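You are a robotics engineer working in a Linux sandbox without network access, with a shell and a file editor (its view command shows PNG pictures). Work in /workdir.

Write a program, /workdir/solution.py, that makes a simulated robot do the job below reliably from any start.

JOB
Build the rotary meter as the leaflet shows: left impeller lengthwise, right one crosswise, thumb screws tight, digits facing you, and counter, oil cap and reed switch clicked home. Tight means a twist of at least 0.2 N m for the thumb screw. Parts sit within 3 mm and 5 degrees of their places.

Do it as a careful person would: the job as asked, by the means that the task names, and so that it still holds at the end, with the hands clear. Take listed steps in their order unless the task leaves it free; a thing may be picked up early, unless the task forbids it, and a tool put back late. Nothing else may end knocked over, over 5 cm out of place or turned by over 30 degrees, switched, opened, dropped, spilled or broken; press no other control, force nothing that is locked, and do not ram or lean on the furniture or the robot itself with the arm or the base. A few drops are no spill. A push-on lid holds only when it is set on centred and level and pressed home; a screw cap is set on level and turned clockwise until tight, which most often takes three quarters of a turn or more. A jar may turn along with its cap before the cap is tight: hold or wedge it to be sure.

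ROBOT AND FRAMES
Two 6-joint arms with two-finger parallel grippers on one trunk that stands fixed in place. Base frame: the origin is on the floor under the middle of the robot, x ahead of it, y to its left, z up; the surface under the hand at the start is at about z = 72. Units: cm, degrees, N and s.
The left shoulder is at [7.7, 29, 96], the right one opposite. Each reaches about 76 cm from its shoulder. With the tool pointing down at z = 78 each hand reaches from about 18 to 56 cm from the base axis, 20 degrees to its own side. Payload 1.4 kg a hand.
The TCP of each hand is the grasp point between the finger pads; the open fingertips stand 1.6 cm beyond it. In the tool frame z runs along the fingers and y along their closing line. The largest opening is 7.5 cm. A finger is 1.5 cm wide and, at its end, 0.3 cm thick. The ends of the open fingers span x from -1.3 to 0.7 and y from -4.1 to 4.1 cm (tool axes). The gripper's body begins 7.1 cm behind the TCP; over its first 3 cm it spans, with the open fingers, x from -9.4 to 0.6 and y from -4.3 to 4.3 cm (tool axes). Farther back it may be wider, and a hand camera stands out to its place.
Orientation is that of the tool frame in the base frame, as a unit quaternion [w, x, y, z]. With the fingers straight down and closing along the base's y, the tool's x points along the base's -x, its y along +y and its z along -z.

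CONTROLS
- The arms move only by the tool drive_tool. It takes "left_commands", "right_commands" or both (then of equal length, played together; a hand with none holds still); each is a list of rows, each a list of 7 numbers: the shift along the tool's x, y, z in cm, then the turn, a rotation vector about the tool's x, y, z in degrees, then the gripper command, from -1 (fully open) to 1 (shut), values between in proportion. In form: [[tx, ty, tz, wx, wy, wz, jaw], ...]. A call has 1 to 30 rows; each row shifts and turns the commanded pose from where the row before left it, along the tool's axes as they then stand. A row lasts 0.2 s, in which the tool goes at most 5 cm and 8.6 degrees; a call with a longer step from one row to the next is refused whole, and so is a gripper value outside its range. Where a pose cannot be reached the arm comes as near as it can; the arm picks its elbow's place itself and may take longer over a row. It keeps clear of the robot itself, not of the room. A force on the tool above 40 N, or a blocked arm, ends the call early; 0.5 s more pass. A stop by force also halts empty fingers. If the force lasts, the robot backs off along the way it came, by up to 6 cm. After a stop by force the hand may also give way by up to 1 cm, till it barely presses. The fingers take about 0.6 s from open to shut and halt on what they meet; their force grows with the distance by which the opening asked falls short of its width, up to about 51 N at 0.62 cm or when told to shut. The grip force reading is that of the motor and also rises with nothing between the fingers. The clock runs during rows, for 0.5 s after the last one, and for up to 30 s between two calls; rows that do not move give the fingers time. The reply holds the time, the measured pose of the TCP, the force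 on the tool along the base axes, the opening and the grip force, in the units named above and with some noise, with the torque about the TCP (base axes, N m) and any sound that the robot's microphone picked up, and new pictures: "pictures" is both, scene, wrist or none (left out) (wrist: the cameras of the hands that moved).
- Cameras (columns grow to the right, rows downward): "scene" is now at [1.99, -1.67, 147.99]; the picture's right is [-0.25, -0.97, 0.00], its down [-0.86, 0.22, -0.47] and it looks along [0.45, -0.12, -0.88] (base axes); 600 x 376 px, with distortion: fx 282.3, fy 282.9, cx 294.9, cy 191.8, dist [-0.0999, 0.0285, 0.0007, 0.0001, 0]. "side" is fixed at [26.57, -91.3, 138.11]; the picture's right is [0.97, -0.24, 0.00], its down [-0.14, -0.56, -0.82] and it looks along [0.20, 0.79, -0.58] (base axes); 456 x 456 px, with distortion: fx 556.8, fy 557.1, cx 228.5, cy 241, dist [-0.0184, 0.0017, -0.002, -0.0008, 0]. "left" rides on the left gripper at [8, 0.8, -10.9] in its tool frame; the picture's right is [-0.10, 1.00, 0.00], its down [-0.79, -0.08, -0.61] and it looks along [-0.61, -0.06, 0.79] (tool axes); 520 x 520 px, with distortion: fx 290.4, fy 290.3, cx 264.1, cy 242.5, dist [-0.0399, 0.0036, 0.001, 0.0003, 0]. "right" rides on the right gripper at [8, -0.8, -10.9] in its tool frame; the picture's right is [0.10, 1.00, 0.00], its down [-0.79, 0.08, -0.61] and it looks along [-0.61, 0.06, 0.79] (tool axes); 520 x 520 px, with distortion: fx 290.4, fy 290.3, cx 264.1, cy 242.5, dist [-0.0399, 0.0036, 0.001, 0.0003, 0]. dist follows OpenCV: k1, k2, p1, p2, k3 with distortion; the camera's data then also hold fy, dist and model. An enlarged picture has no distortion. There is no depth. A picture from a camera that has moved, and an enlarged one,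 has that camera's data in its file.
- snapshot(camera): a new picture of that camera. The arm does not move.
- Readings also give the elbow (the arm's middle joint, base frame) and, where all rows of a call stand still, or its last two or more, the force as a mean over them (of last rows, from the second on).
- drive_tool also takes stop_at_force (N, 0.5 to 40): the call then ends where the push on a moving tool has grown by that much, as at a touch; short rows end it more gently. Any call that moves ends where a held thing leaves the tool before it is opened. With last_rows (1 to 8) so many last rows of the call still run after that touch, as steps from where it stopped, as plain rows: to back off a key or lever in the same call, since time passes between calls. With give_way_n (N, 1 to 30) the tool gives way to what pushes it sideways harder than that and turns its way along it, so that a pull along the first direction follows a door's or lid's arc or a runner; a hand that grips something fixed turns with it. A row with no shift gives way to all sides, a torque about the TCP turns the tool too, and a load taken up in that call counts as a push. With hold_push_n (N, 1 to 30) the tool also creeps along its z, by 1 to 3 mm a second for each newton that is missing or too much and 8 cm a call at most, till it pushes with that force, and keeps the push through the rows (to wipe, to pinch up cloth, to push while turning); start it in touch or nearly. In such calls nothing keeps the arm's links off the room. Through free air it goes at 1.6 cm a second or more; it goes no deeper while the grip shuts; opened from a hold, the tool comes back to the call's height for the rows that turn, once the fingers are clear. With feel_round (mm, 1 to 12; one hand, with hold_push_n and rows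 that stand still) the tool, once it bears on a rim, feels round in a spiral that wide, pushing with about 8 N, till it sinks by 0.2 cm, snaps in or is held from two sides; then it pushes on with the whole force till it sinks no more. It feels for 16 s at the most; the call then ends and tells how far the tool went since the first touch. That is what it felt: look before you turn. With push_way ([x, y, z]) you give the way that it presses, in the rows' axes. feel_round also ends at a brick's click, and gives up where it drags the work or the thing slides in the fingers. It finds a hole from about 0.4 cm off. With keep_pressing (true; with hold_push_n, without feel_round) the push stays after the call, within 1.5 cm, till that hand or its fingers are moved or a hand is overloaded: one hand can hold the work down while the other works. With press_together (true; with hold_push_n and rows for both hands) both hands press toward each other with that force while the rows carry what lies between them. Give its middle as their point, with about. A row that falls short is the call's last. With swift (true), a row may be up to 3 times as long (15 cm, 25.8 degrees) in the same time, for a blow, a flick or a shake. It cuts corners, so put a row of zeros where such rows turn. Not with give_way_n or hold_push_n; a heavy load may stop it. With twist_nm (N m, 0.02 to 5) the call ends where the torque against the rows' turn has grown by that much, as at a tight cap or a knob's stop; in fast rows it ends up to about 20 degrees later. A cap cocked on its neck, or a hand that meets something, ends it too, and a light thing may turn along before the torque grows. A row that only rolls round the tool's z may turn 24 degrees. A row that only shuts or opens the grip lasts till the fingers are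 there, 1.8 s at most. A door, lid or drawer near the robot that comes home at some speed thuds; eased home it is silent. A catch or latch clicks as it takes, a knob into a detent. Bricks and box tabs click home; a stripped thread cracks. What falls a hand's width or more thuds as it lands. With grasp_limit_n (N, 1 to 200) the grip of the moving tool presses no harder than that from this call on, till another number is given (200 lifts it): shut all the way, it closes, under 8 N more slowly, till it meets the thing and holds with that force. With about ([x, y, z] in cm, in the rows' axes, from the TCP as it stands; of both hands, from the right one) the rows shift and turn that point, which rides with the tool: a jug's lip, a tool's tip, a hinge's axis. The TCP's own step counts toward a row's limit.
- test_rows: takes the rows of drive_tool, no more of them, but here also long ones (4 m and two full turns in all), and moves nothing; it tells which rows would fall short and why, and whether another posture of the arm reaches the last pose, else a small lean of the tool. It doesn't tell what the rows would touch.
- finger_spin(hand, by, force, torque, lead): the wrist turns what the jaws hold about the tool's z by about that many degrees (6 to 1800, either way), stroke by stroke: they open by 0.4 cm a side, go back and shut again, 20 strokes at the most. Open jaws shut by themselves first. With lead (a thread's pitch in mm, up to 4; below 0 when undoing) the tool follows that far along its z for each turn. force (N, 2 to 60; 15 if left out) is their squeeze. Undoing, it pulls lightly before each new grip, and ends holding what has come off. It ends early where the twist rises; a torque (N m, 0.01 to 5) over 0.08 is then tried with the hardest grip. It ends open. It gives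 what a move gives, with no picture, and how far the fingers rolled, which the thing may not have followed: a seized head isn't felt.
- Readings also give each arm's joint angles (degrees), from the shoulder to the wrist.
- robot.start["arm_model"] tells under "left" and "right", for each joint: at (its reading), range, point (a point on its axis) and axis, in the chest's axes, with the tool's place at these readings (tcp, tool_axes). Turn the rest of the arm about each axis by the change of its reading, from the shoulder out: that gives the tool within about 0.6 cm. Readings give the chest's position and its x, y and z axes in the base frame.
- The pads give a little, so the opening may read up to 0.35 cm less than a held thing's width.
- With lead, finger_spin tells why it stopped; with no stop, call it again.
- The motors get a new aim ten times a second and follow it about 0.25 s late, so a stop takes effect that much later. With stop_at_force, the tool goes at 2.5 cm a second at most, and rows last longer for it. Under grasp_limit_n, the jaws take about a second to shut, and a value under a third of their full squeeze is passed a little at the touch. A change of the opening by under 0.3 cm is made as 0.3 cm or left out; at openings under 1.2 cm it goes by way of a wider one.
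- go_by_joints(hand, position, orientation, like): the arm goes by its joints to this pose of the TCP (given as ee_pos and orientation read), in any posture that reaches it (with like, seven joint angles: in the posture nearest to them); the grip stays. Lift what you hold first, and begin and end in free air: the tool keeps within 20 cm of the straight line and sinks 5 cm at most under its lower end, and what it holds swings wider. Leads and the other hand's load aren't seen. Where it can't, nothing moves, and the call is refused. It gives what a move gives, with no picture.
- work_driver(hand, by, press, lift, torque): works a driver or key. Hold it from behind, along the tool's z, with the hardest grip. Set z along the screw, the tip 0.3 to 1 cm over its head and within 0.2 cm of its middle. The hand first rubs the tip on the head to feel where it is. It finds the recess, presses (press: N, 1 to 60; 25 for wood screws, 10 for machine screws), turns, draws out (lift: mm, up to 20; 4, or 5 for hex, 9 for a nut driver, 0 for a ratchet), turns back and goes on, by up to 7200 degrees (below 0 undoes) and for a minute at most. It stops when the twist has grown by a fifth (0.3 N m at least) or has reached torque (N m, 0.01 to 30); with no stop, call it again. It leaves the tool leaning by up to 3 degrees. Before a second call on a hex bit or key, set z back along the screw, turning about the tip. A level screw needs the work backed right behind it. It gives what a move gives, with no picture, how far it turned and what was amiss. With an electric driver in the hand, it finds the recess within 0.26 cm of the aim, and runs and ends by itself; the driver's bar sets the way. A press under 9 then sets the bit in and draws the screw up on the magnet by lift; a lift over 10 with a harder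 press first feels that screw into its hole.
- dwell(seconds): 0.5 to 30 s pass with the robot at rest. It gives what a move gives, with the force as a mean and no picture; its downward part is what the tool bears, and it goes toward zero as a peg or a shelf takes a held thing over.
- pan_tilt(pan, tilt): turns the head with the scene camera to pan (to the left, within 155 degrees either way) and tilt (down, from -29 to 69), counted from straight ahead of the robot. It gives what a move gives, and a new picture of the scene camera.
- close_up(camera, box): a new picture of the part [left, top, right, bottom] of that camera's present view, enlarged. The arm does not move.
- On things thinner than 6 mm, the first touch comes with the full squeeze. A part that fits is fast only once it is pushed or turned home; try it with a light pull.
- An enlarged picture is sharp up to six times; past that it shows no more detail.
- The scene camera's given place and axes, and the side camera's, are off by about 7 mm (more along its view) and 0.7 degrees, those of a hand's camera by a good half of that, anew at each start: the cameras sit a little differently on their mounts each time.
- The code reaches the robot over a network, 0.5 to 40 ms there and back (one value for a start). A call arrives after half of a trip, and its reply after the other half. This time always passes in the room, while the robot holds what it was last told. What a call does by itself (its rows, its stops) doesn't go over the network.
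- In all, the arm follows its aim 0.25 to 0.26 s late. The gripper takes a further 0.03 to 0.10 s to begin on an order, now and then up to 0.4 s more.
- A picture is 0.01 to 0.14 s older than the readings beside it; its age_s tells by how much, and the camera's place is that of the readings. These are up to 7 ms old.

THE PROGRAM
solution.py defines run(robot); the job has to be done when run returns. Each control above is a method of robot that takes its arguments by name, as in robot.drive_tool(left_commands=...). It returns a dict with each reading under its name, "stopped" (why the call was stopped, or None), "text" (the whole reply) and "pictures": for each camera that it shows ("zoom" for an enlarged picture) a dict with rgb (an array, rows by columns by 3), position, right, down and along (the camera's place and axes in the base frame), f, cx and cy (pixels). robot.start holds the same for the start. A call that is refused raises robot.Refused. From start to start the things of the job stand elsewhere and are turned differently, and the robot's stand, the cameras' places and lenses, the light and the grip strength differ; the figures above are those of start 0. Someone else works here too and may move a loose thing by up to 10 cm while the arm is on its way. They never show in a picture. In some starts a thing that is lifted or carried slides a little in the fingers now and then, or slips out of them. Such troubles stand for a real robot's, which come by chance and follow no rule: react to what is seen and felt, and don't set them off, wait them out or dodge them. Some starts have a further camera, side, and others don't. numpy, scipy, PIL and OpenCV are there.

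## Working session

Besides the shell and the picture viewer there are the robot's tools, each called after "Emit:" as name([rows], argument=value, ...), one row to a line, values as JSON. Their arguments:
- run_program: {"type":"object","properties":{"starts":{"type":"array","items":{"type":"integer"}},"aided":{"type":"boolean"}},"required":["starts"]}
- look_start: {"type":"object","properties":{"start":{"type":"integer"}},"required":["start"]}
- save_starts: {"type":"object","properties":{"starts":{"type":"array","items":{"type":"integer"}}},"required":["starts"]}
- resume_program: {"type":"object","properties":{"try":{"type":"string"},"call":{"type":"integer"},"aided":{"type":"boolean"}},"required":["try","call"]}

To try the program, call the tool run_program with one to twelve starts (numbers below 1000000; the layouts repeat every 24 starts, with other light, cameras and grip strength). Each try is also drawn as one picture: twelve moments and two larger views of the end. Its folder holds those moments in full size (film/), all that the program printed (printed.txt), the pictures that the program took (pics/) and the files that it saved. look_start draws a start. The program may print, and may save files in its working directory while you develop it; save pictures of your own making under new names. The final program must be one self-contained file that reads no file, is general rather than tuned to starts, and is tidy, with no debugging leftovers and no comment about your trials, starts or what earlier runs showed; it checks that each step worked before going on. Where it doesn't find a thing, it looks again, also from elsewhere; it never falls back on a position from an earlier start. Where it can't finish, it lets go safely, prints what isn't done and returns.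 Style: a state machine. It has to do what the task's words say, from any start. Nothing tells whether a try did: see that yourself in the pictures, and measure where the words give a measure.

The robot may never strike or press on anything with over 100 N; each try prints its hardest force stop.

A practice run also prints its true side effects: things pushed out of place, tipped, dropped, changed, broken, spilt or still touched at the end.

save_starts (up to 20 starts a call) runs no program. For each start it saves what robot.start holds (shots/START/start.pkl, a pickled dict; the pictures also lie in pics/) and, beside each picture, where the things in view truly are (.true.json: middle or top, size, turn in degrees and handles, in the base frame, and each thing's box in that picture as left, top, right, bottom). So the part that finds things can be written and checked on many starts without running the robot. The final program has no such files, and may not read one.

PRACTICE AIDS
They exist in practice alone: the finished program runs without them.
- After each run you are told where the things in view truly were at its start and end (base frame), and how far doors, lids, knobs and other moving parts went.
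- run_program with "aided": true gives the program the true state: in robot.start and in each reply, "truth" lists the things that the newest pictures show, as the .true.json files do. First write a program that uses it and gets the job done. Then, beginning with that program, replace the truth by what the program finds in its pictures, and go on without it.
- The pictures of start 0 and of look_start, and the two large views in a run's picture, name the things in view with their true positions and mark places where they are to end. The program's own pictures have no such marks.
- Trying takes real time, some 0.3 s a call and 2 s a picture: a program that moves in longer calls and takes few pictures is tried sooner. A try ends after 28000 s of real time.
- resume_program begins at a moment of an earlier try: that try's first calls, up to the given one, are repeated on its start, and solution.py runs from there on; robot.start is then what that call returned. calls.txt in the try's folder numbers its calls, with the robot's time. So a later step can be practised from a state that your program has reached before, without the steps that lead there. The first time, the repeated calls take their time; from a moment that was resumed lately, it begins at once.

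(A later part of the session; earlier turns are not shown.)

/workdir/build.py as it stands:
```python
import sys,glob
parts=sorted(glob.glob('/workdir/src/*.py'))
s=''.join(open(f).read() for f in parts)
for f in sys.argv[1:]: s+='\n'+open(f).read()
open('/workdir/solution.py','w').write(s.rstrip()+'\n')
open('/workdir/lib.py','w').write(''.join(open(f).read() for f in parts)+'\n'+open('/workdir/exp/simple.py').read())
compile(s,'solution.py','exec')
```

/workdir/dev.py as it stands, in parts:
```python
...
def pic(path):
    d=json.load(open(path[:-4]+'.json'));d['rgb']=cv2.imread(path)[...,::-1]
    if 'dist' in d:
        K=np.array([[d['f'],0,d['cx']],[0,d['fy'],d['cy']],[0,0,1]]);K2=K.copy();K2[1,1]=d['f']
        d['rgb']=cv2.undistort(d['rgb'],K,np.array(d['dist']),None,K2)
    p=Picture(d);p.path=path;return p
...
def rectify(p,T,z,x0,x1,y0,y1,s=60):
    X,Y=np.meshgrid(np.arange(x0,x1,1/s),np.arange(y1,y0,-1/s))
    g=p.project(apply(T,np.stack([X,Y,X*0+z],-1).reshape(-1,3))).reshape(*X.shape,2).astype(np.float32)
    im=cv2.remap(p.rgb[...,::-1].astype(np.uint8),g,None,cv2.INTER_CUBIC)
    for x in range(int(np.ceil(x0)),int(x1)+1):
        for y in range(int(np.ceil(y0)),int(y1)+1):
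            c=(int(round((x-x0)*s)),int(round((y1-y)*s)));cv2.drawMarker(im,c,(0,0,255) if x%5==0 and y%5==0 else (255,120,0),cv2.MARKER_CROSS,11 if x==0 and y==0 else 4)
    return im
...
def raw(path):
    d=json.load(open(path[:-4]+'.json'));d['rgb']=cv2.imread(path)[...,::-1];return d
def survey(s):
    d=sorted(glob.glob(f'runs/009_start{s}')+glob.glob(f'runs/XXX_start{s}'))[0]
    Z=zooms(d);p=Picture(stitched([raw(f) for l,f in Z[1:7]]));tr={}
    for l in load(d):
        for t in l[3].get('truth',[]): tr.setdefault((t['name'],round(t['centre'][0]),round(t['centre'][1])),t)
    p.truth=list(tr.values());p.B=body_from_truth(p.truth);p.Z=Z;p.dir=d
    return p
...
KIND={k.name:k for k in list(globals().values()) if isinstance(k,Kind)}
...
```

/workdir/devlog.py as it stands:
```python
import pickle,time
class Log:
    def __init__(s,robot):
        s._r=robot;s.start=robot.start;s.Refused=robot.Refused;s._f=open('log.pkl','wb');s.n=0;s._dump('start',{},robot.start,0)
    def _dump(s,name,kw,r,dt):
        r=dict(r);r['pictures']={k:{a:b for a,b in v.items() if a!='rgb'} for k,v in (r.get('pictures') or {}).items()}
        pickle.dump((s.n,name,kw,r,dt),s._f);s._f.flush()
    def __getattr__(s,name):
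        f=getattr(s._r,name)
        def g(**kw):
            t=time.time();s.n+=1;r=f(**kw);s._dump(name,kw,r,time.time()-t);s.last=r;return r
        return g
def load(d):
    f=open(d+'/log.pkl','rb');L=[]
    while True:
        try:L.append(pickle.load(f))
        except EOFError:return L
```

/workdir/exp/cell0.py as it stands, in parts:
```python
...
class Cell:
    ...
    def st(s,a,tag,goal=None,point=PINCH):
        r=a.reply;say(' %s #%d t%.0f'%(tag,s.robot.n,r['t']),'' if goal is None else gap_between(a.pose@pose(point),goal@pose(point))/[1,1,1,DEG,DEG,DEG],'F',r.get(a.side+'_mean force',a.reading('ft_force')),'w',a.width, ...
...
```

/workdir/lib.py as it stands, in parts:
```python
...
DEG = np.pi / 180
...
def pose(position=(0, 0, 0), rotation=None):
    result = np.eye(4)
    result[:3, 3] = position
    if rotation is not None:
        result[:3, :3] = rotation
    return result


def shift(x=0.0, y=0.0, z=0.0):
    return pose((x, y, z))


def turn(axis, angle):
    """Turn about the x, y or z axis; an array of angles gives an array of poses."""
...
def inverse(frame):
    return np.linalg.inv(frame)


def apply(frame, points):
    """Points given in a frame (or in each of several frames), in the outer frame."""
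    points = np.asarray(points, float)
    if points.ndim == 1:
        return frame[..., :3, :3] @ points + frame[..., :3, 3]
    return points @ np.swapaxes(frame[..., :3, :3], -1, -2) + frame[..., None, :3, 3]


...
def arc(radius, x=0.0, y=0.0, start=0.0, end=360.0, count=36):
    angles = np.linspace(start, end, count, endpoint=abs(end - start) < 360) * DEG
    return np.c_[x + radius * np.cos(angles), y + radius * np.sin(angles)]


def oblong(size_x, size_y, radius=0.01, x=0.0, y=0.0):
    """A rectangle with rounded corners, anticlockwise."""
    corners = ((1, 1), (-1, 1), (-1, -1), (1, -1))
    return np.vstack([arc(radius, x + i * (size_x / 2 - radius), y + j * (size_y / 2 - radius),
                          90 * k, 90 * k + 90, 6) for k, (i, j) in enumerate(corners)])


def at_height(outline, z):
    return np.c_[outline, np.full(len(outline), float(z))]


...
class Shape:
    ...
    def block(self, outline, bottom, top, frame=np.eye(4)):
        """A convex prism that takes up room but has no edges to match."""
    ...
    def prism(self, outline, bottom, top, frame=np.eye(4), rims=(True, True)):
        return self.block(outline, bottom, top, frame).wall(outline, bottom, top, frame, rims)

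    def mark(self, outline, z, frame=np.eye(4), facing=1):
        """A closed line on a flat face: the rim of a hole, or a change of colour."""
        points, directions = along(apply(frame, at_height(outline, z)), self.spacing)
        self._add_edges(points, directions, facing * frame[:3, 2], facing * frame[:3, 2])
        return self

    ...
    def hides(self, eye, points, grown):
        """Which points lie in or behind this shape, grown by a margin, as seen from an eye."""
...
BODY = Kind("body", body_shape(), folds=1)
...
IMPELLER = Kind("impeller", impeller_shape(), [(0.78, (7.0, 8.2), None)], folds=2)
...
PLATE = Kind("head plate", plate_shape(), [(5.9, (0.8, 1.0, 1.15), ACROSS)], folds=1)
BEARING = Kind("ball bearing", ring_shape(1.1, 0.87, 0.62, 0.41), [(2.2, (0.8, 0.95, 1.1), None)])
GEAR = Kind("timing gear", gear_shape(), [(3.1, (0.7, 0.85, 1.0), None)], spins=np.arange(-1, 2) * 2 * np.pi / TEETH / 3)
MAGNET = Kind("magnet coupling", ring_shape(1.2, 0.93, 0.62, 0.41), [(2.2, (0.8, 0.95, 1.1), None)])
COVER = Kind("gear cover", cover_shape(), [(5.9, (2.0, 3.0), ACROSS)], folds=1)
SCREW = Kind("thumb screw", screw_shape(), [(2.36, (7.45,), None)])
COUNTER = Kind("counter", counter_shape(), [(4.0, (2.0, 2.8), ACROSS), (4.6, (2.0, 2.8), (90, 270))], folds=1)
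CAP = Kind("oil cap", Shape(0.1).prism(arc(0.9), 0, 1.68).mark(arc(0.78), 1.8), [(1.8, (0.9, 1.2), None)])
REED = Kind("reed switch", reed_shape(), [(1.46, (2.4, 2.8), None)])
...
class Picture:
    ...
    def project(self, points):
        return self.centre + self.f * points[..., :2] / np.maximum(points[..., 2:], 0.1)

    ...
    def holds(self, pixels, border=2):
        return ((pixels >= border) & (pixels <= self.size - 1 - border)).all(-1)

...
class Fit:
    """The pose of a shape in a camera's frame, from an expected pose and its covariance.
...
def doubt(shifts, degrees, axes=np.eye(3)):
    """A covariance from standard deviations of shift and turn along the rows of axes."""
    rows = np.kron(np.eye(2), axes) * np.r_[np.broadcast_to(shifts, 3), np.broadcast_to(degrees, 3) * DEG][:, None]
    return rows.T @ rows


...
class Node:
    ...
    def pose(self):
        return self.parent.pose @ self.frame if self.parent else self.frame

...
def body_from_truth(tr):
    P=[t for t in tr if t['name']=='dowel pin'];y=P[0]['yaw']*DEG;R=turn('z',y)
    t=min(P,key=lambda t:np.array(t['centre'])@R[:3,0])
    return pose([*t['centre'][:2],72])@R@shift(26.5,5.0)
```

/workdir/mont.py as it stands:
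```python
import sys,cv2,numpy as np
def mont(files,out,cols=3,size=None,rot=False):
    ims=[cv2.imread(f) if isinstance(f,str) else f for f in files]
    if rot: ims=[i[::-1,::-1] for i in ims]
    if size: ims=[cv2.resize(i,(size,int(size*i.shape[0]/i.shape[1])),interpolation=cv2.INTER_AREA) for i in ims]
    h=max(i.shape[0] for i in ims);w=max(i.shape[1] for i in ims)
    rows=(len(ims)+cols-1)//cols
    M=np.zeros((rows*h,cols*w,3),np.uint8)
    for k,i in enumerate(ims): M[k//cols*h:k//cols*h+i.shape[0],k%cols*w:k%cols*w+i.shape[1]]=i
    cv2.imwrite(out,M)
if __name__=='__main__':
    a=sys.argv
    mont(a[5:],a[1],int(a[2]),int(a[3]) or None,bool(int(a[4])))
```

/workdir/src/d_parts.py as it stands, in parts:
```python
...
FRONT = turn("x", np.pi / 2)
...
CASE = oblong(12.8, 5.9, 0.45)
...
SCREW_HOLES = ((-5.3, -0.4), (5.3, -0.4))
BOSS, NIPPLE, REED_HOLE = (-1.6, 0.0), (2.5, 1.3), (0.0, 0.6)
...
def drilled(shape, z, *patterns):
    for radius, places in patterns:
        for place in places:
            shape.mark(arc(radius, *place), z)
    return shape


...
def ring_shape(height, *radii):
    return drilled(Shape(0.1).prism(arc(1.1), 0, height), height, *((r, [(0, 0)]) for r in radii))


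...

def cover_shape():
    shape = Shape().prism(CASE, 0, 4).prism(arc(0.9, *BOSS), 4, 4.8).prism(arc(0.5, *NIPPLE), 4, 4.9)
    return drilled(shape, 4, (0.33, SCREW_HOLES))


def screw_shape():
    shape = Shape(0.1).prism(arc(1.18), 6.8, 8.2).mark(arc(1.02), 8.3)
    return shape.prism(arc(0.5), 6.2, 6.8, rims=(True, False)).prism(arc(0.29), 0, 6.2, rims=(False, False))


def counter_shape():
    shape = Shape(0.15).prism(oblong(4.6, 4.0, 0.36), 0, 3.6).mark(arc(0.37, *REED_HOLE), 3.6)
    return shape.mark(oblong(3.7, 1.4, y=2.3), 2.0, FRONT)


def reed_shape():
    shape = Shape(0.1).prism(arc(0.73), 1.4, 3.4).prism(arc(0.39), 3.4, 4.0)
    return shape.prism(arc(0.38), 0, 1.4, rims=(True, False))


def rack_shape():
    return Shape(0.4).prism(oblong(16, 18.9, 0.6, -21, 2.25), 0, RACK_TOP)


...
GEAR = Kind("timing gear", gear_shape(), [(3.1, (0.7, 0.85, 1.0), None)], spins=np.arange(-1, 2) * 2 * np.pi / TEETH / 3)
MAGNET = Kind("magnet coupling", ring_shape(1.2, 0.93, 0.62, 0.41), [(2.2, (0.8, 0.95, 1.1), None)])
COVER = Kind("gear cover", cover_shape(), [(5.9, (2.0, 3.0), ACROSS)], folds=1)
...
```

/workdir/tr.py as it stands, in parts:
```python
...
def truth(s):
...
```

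View /tmp/m.png

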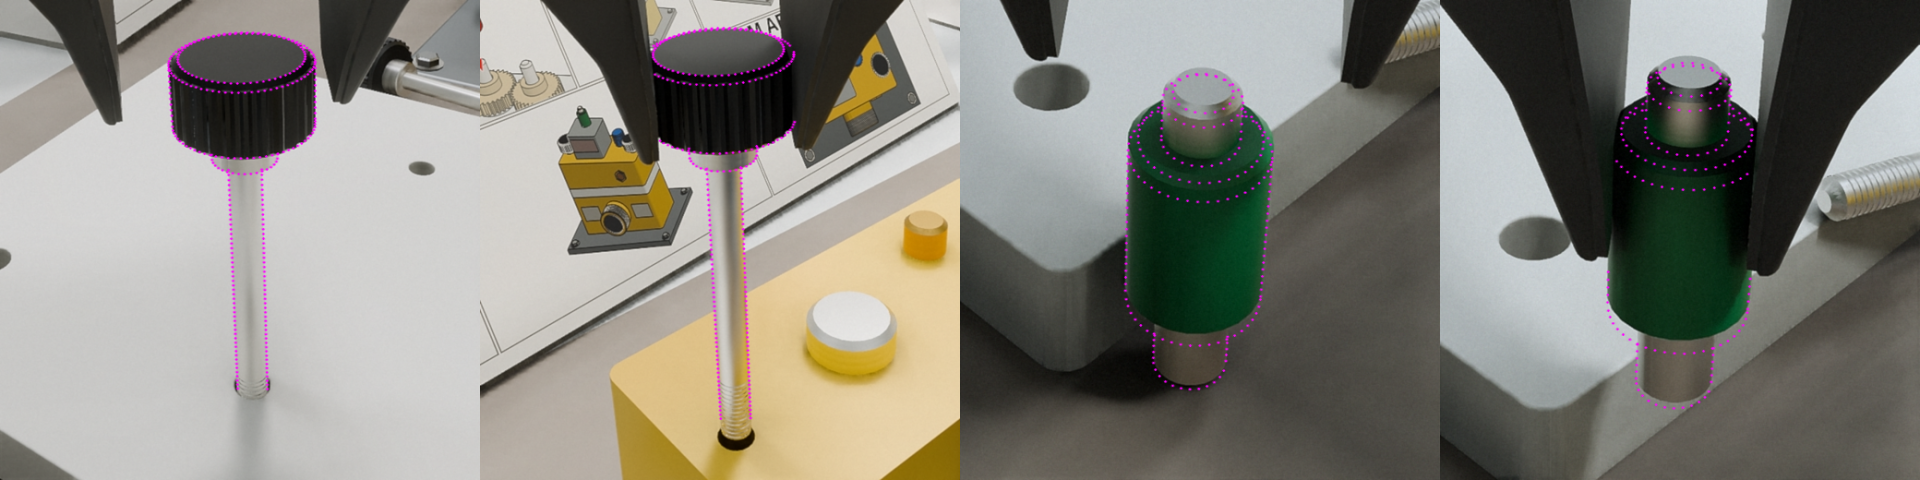

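```bash
cd /workdir && python3 - <<'E'
p='src/d_parts.py';s=open(p).read()
a=s.index('def cover_shape');b=s.index('def rack_shape')
s=s[:a]+'''def cover_shape():
    shape = Shape().prism(CASE, 0, 4).prism(arc(0.9, *BOSS), 4, 4.75).prism(arc(0.5, *NIPPLE), 4, 4.8)
    return drilled(shape, 4, (0.365, SCREW_HOLES))


def screw_shape():
    shape = Shape(0.1).prism(arc(1.2), 7.08, 8.2).mark(arc(1.045), 8.3)
    return shape.prism(arc(0.565), 6.42, 7.08, rims=(True, False)).prism(arc(0.287), 0, 6.42, rims=(False, False))


def counter_shape():
    shape = Shape(0.15).prism(oblong(4.6, 4.0, 0.29), 0, 3.6).mark(arc(0.44, *REED_HOLE), 3.6)
    return shape.mark(oblong(4.02, 2.02, y=2.08), 2.02, FRONT).mark(oblong(3.69, 1.15, y=2.3), 2.02, FRONT)


def reed_shape():
    shape = Shape(0.1).prism(arc(0.74), 1.35, 3.3).prism(arc(0.4), 3.4, 3.9, rims=(True, False)).mark(arc(0.31), 4.0)
    return shape.prism(arc(0.4), 0.12, 1.35, rims=(True, False)).block(arc(0.3), 0, 0.12)


'''+s[b:]
s=s.replace("ring_shape(1.2, 0.93, 0.62, 0.41)","ring_shape(1.2, 0.945, 0.62, 0.45)")
open(p,'w').write(s)
E
python3 build.py; cat > /tmp/g.py <<'E'
from dev import *
ims=[]
for s in(1,9):
    p=survey(s);print(p.size,p.f,[(l[2]['box'],raw(f)['rgb'].shape) for l,f in p.Z[1:3]]);ims.append(p.rgb[...,::-1].astype(np.uint8))
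mont(ims,'/tmp/m.png',1,1500)
E
./py /tmp/g.py
```

```text
[1732  733] 1366.4 [([121.9063448275862, 119.15835586206899, 239.58910344827584, 192.9062179310345], (377, 600, 3)), ([236.05862068965516, 119.15835586206899, 353.7413793103448, 192.9062179310345], (377, 600, 3))]
[1731  733] 1365.7 [([103.47558620689654, 111.41910896551724, 233.69627586206894, 193.02407448275864], (377, 600, 3)), ([229.78965517241377, 111.41910896551724, 360.0103448275862, 193.02407448275864], (377, 600, 3))]
```

View /tmp/m.png

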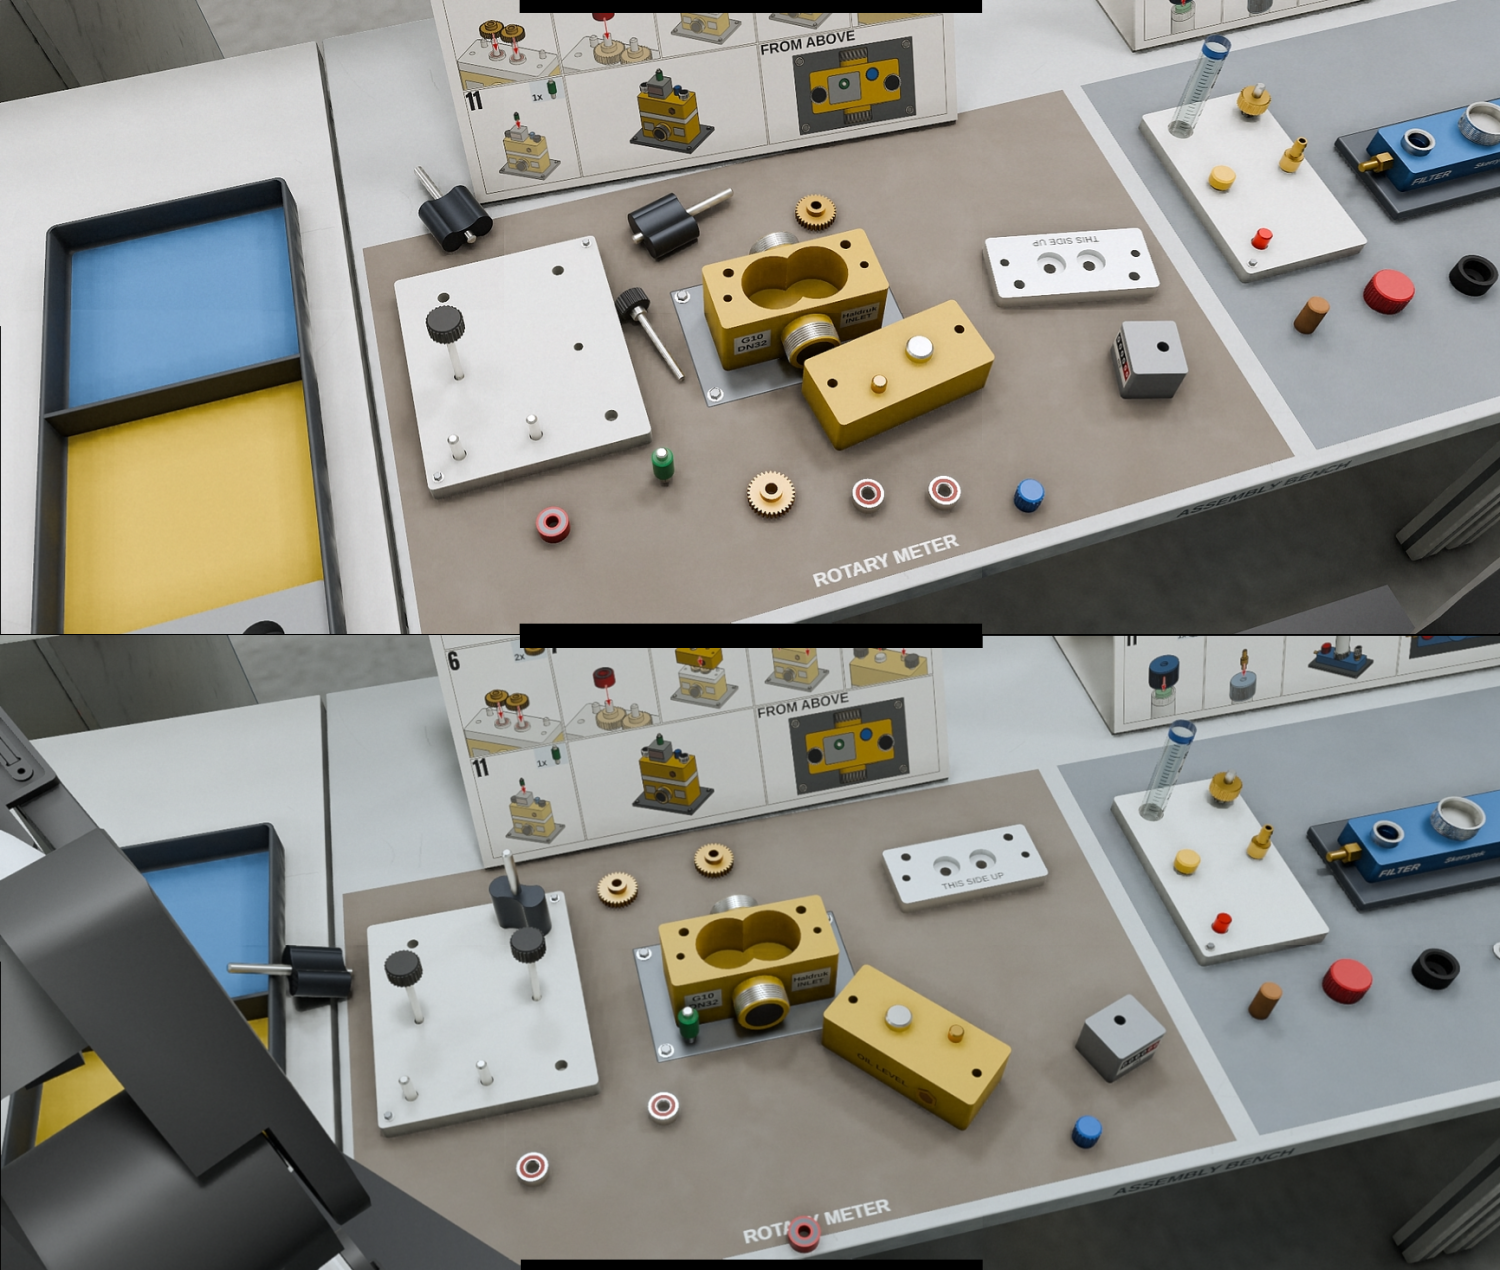

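```bash
cd /workdir && cat >> dev.py <<'E'
@functools.cache
def surveyed(s):
    p=survey(s);f=Fit(p,BODY.shape,inverse(p.stated)@p.B,doubt(1,(.4,.4,1)));p.T=f.frame;p.m=f.match;return p
E
cat > /tmp/g.py <<'E'
from dev import *
ims=[]
for s in range(12):
    p=surveyed(s);X,Y=np.meshgrid(np.arange(-55,65,.2),np.arange(35,-30,-.2))
    g=p.project(apply(p.T,np.stack([X,Y,X*0],-1).reshape(-1,3))).reshape(*X.shape,2).astype(np.float32)
    im=cv2.remap(cv2.blur(p.rgb[...,::-1].astype(np.uint8),(3,3)),g,None,cv2.INTER_LINEAR)
    for x in range(-50,61,10):
        for y in range(-20,31,10): cv2.drawMarker(im,((x+55)*5,(35-y)*5),(0,0,255),0,5)
    cv2.putText(im,str(s),(5,320),0,.7,(0,0,255),2);ims.append(im)
mont(ims,'/tmp/m.png',3)
E
./py /tmp/g.py
```

```text
(no output)
```

View /tmp/m.png

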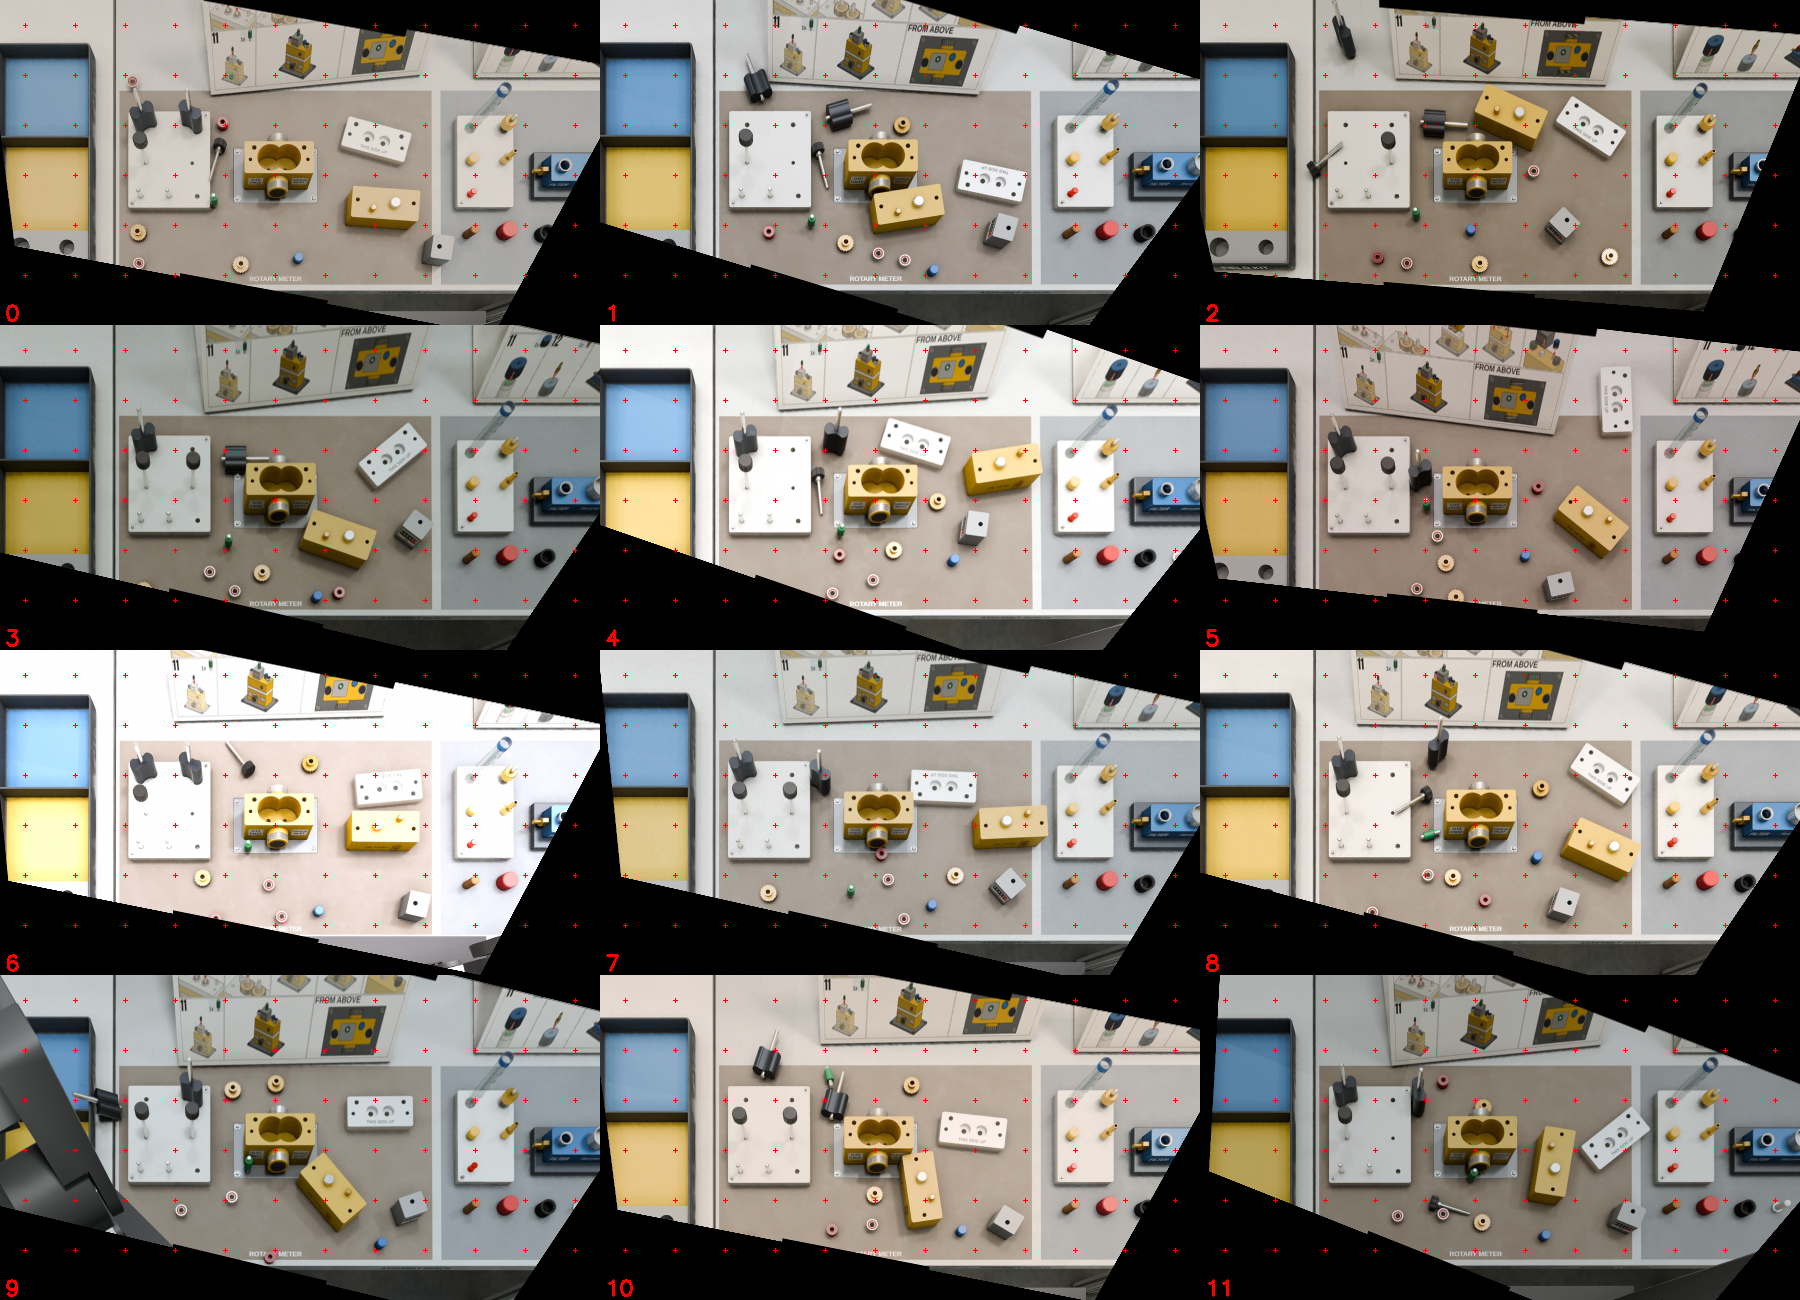

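```bash
cd /workdir && cat tr.py | head -8; cat > /tmp/g.py <<'E'
from dev import *
from tr import truth
for s in range(24):
    T=truth(s);B=body_from_truth(T);st=pickle.load(open(f'shots/{s}/start.pkl','rb'))
    print(s,B[:2,3],st['head pan, tilt'],len(T),*[(t['name'][:4],*apply(inverse(B),t['centre']).round(1).tolist(),int(t['yaw']),t['tilt']) for t in T if t['tilt']>8])
ims=[]
for s in (5,12):
    p=pic(glob.glob(f'shots/{s}/pics/*scene.png')[0]);ims.append(p.rgb[...,::-1].astype(np.uint8))
ims.append(cv2.imread(glob.glob('shots/0/pics/*side.png')[0])[:376])
mont(ims,'/tmp/m.png',3)
E
./py /tmp/g.py
```

```text
import json,glob
def truth(s):
    out={}
    for f in sorted(glob.glob(f'shots/{s}/pics/*.true.json')):
        d=json.load(open(f))
        for t in d['things']:
            out[(t['name'],tuple(t['centre']))]=t
        for k in d:
0 [ 46.5 -10.5] [-14.3, 62.1] 16 ('thum', -11.9, 1.9, 1.5, 74, 95)
1 [ 51.5 -20.5] [-38.7, 55.2] 16 ('impe', -5.5, 11.9, 1.1, 16, 90) ('impe', -24.0, 18.8, 1.1, 110, 90) ('thum', -10.7, 1.1, 0.8, -70, 82)
2 [46.5 -5.5] [-13.9, 62.0] 16 ('impe', -6.2, 9.6, 1.1, 176, 90) ('thum', -29.1, 2.5, 1.9, -144, 101)
3 [ 56.5 -15.5] [-13.0, 58.2] 16 ('impe', -6.1, 7.4, 1.1, -180, 90)
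4 [ 51.5 -20.5] [-22.4, 59.0] 16 ('thum', -11.2, 1.1, 0.8, 95, 83)
5 [46.5 -5.5] [-5.9, 62.6] 16
6 [ 41.5 -10.5] [-18.6, 64.0] 16 ('thum', -7.4, 13.3, 0.8, -54, 82)
7 [ 46.5 -10.5] [-7.2, 68.0] 16
8 [ 51.5 -15.5] [-19.3, 59.6] 16 ('reed', -9.0, -2.3, 0.8, 11, 93) ('thum', -12.6, 3.4, 1.8, 35, 99)
9 [47.37 32.5 ] [35.6, 57.6] 16 ('impe', -34.5, 7.5, 3.0, -122, 57)
10 [ 46.5 -10.5] [-14.9, 63.9] 16 ('impe', -7.6, 10.2, 1.1, 75, 90) ('impe', -20.9, 18.4, 1.1, 72, 90) ('reed', -9.2, 14.1, 0.7, 103, 90)
11 [ 46.5 -20.5] [-17.7, 59.4] 16 ('thum', -5.2, -11.8, 0.8, 69, 82)
12 [46.5 -0.5] [15.7, 68.8] 16 ('impe', -34.4, 5.1, 3.0, -174, 58) ('thum', -11.2, -3.3, 0.8, 96, 83) ('thum', -29.6, 0.4, 1.8, 166, 99)
13 [ 46.5 -15.5] [-16.0, 67.5] 16 ('thum', -30.7, 3.6, 0.8, 108, 83)
14 [ 46.5 -15.5] [-14.5, 60.2] 16 ('impe', -19.7, 16.6, 1.1, -36, 90) ('thum', -11.4, 4.4, 0.8, 83, 83)
15 [41.5 -5.5] [2.0, 63.8] 16 ('reed', -9.4, -1.2, 0.7, 4, 90) ('thum', -30.5, 3.0, 1.7, -162, 97) ('thum', -12.0, 3.1, 1.8, -16, 97)
16 [ 41.5 -10.5] [-12.0, 65.9] 16 ('thum', -10.7, 3.2, 0.8, 98, 83)
17 [ 46.5 -20.5] [-27.4, 60.3] 16 ('impe', -32.6, 5.4, 1.1, 78, 90)
18 [ 46.5 -15.5] [-22.3, 60.2] 16
19 [ 46.5 -15.5] [-2.6, 67.0] 16
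20 [ 46.5 -15.5] [-22.2, 60.9] 16 ('thum', -29.8, 2.2, 0.8, 98, 82)
21 [ 46.5 -10.5] [-10.2, 56.3] 16
22 [ 46.5 -10.5] [-0.6, 57.1] 16
23 [41.5 -0.5] [-4.8, 62.8] 16 ('impe', -23.9, 18.6, 1.1, 44, 90)
```

View /tmp/m.png

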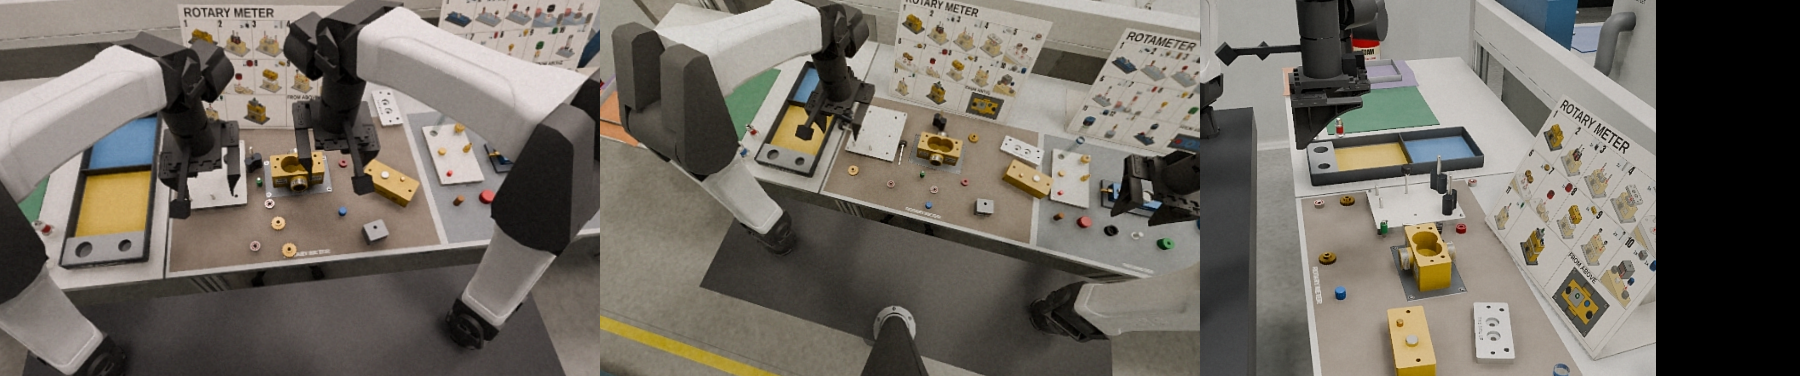

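```bash
cd /workdir && cat > /tmp/g.py <<'E'
from dev import *
from tr import truth
p=surveyed(5)
a,b=np.array([-25.8,18.2]),np.array([15.3,13.2]);L=pose([*(a+b)/2,0])@turn('z',np.arctan2(*(b-a)[::-1]))
ims=[rectify(p,p.T@L@turn('x',(90-lean)*DEG),0,-23,23,-2,22,18) for lean in(15,22)]
p=surveyed(2);ims.append(rectify(p,p.T,3,-56,-30,-24,28,12));p=surveyed(11);ims.append(rectify(p,p.T,0,28,70,-16,24,16))
mont([np.hstack(ims[:2]),np.hstack([ims[2][:620],ims[3][:620]])],'/tmp/m.png',1)
E
./py /tmp/g.py
```

```text
(no output)
```

View /tmp/m.png

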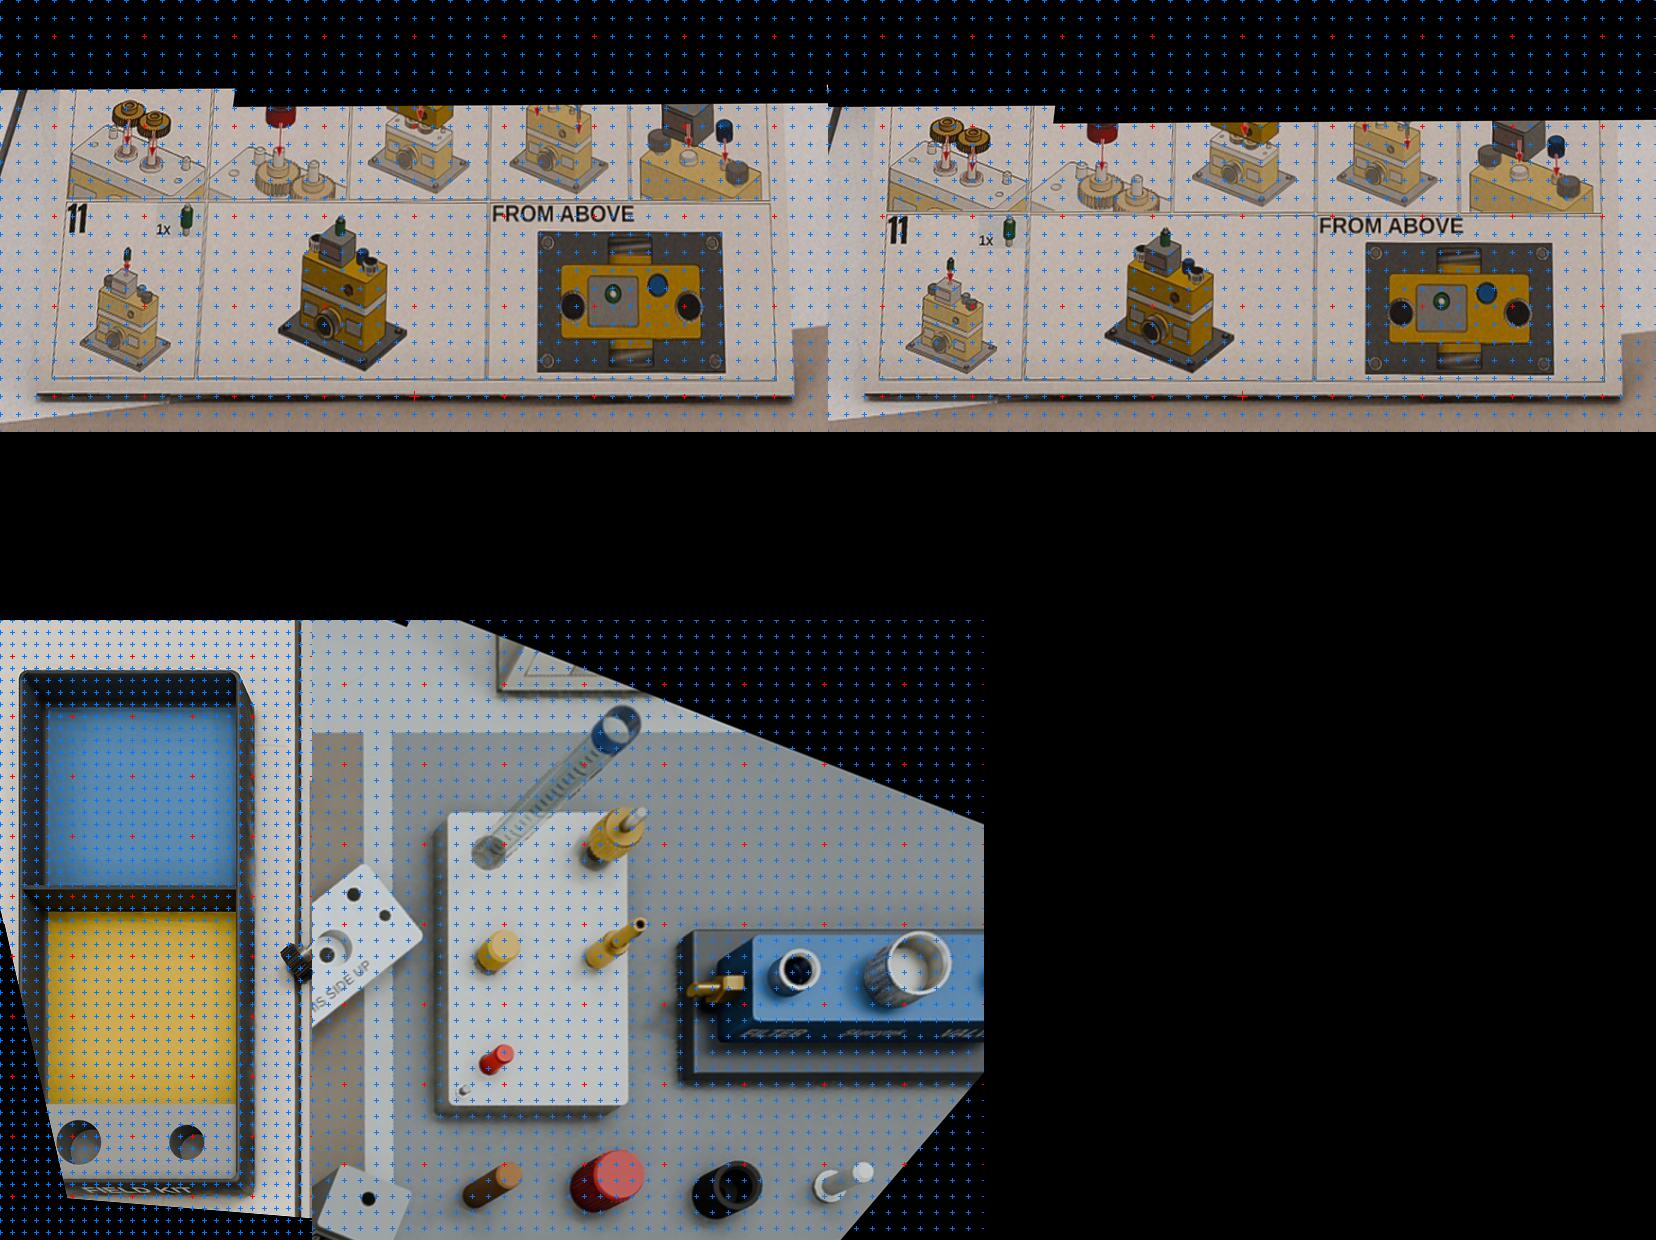

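```bash
cd /workdir && cat >> dev.py <<'E'
def tpose(t,k):
    return pose(t['centre'])@turn('z',t['yaw']*DEG)@shift(z=-k.height/2)
E
cat > /tmp/g.py <<'E'
from dev import *
ring=lambda r,*z:np.vstack([at_height(arc(r,count=12),h) for h in z])
PR={BEARING:ring(.75,1.1),MAGNET:np.vstack([ring(1.02,1.2),ring(1.1,.4,.8)]),GEAR:ring(1.15,.8),CAP:np.vstack([ring(.9,.6,1.2),ring(.5,1.8)]),REED:ring(.74,1.8,2.3,2.8),SCREW:np.vstack([ring(1.2,7.4,7.9),ring(.6,8.3)]),
 IMPELLER:np.vstack([at_height(arc(1.1,x,count=12),z) for x in(-1.2,1.2) for z in(2,4)]),PLATE:at_height(oblong(8,5),1.4),COVER:at_height(oblong(8,5),4),COUNTER:ring(1.5,3.6)}
R={k:[] for k in PR}
for s in range(12):
    p=surveyed(s);V=p.T@inverse(p.B);med=np.median(p.rgb[p.rgb.sum(-1)>0],0)
    print(s,'%.2f'%p.m,med,(np.log(med+10)-np.log(med+10).mean()),end=' | ')
    for t in p.truth:
        k=KIND[t['name']]
        if k not in PR or t['tilt']>8: continue
        f=Fit(p,k.shape,V@tpose(t,k),doubt((.2,.2,.03),(2,2,3)),spins=k.spins)
        if f.count<20: continue
        eye=inverse(f.frame)[:3,3];P=PR[k];P=P[~k.shape.hides(eye,P,-.04)];u=p.project(apply(f.frame,P));u=u[p.holds(u)].round().astype(int)
        if len(u)<4: continue
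        c=np.log(np.median(p.rgb[u[:,1],u[:,0]],0)+10);R[k].append((s,f.match,c[0]-c[1],c[2]-c[1],c.mean()-np.log(med+10).mean()))
print()
for k,v in R.items():
    v=np.array(v);print(k.name,len(v),*[n+str(np.percentile(v[:,i+1],[0,10,50,90,100])) for i,n in enumerate(('m','rg','bg','L'))])
E
./py /tmp/g.py
```

```text
0 0.89 [168. 159. 144.] [ 0.07  0.01 -0.08] | 1 0.82 [163. 157. 143.] [ 0.05  0.02 -0.07] | 2 0.89 [148. 137. 115.] [ 0.1   0.03 -0.13] | 3 0.78 [131. 129. 112.] [ 0.05  0.04 -0.09] | 4 0.81 [198. 190. 177.] [ 0.05  0.01 -0.06] | 5 0.89 [156. 145. 127.] [ 0.09  0.02 -0.11] | 6 0.83 [242. 230. 218.] [ 0.05  0.   -0.05] | 7 0.79 [174. 172. 162.] [ 0.03  0.02 -0.04] | 8 0.89 [183. 172. 155.] [ 0.07  0.01 -0.08] | 9 0.75 [142. 138. 128.] [ 0.04  0.01 -0.06] | 10 0.80 [185. 174. 158.] [ 0.07  0.01 -0.08] | 11 0.87 [130. 124. 110.] [ 0.07  0.02 -0.09] | 
ball bearing 23 m[0.56 0.81 0.85 0.87 0.91] rg[0.36 0.46 0.53 0.73 0.86] bg[-0.25 -0.15 -0.1  -0.07 -0.04] L[-0.46 -0.37 -0.23 -0.15 -0.05]
magnet coupling 12 m[0.45 0.51 0.63 0.74 0.87] rg[0.29 0.34 0.41 0.66 0.74] bg[-0.11 -0.09 -0.06 -0.02 -0.01] L[-0.61 -0.24 -0.14 -0.02 -0.01]
timing gear 23 m[0.46 0.6  0.68 0.72 0.75] rg[0.   0.04 0.1  0.16 0.18] bg[-0.46 -0.36 -0.16 -0.11 -0.06] L[-0.13  0.07  0.25  0.37  0.54]
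oil cap 12 m[0.76 0.79 0.81 0.82 0.83] rg[-0.59 -0.44 -0.28 -0.18 -0.12] bg[0.16 0.21 0.26 0.34 0.35] L[-0.54 -0.49 -0.42 -0.28 -0.25]
reed switch 10 m[0.71 0.72 0.75 0.77 0.77] rg[-0.66 -0.6  -0.33 -0.23 -0.17] bg[-0.5  -0.5  -0.41 -0.34 -0.3 ] L[-1.34 -1.33 -0.95 -0.83 -0.73]
thumb screw 17 m[0.42 0.47 0.61 0.66 0.72] rg[-0.03 -0.    0.03  0.07  0.12] bg[-0.11 -0.1  -0.06 -0.01  0.  ] L[-0.93 -0.78 -0.6  -0.47 -0.38]
impeller 17 m[0.68 0.72 0.74 0.81 0.85] rg[-0.05 -0.04  0.01  0.07  0.09] bg[-0.14 -0.1  -0.03 -0.01 -0.  ] L[-1.71 -1.53 -0.96 -0.78 -0.74]
head plate 12 m[0.67 0.67 0.74 0.77 0.79] rg[-0.04 -0.04  0.    0.03  0.05] bg[-0.03 -0.03 -0.    0.02  0.02] L[0.1  0.29 0.35 0.47 0.49]
gear cover 12 m[0.79 0.83 0.86 0.87 0.88] rg[0.   0.09 0.12 0.17 0.17] bg[-0.52 -0.44 -0.32 -0.2  -0.1 ] L[0.07 0.13 0.16 0.17 0.19]
counter 12 m[0.8  0.81 0.86 0.91 0.93] rg[-0.04 -0.04 -0.    0.03  0.04] bg[-0.03 -0.03 -0.    0.01  0.03] L[0.1  0.17 0.2  0.27 0.28]
```

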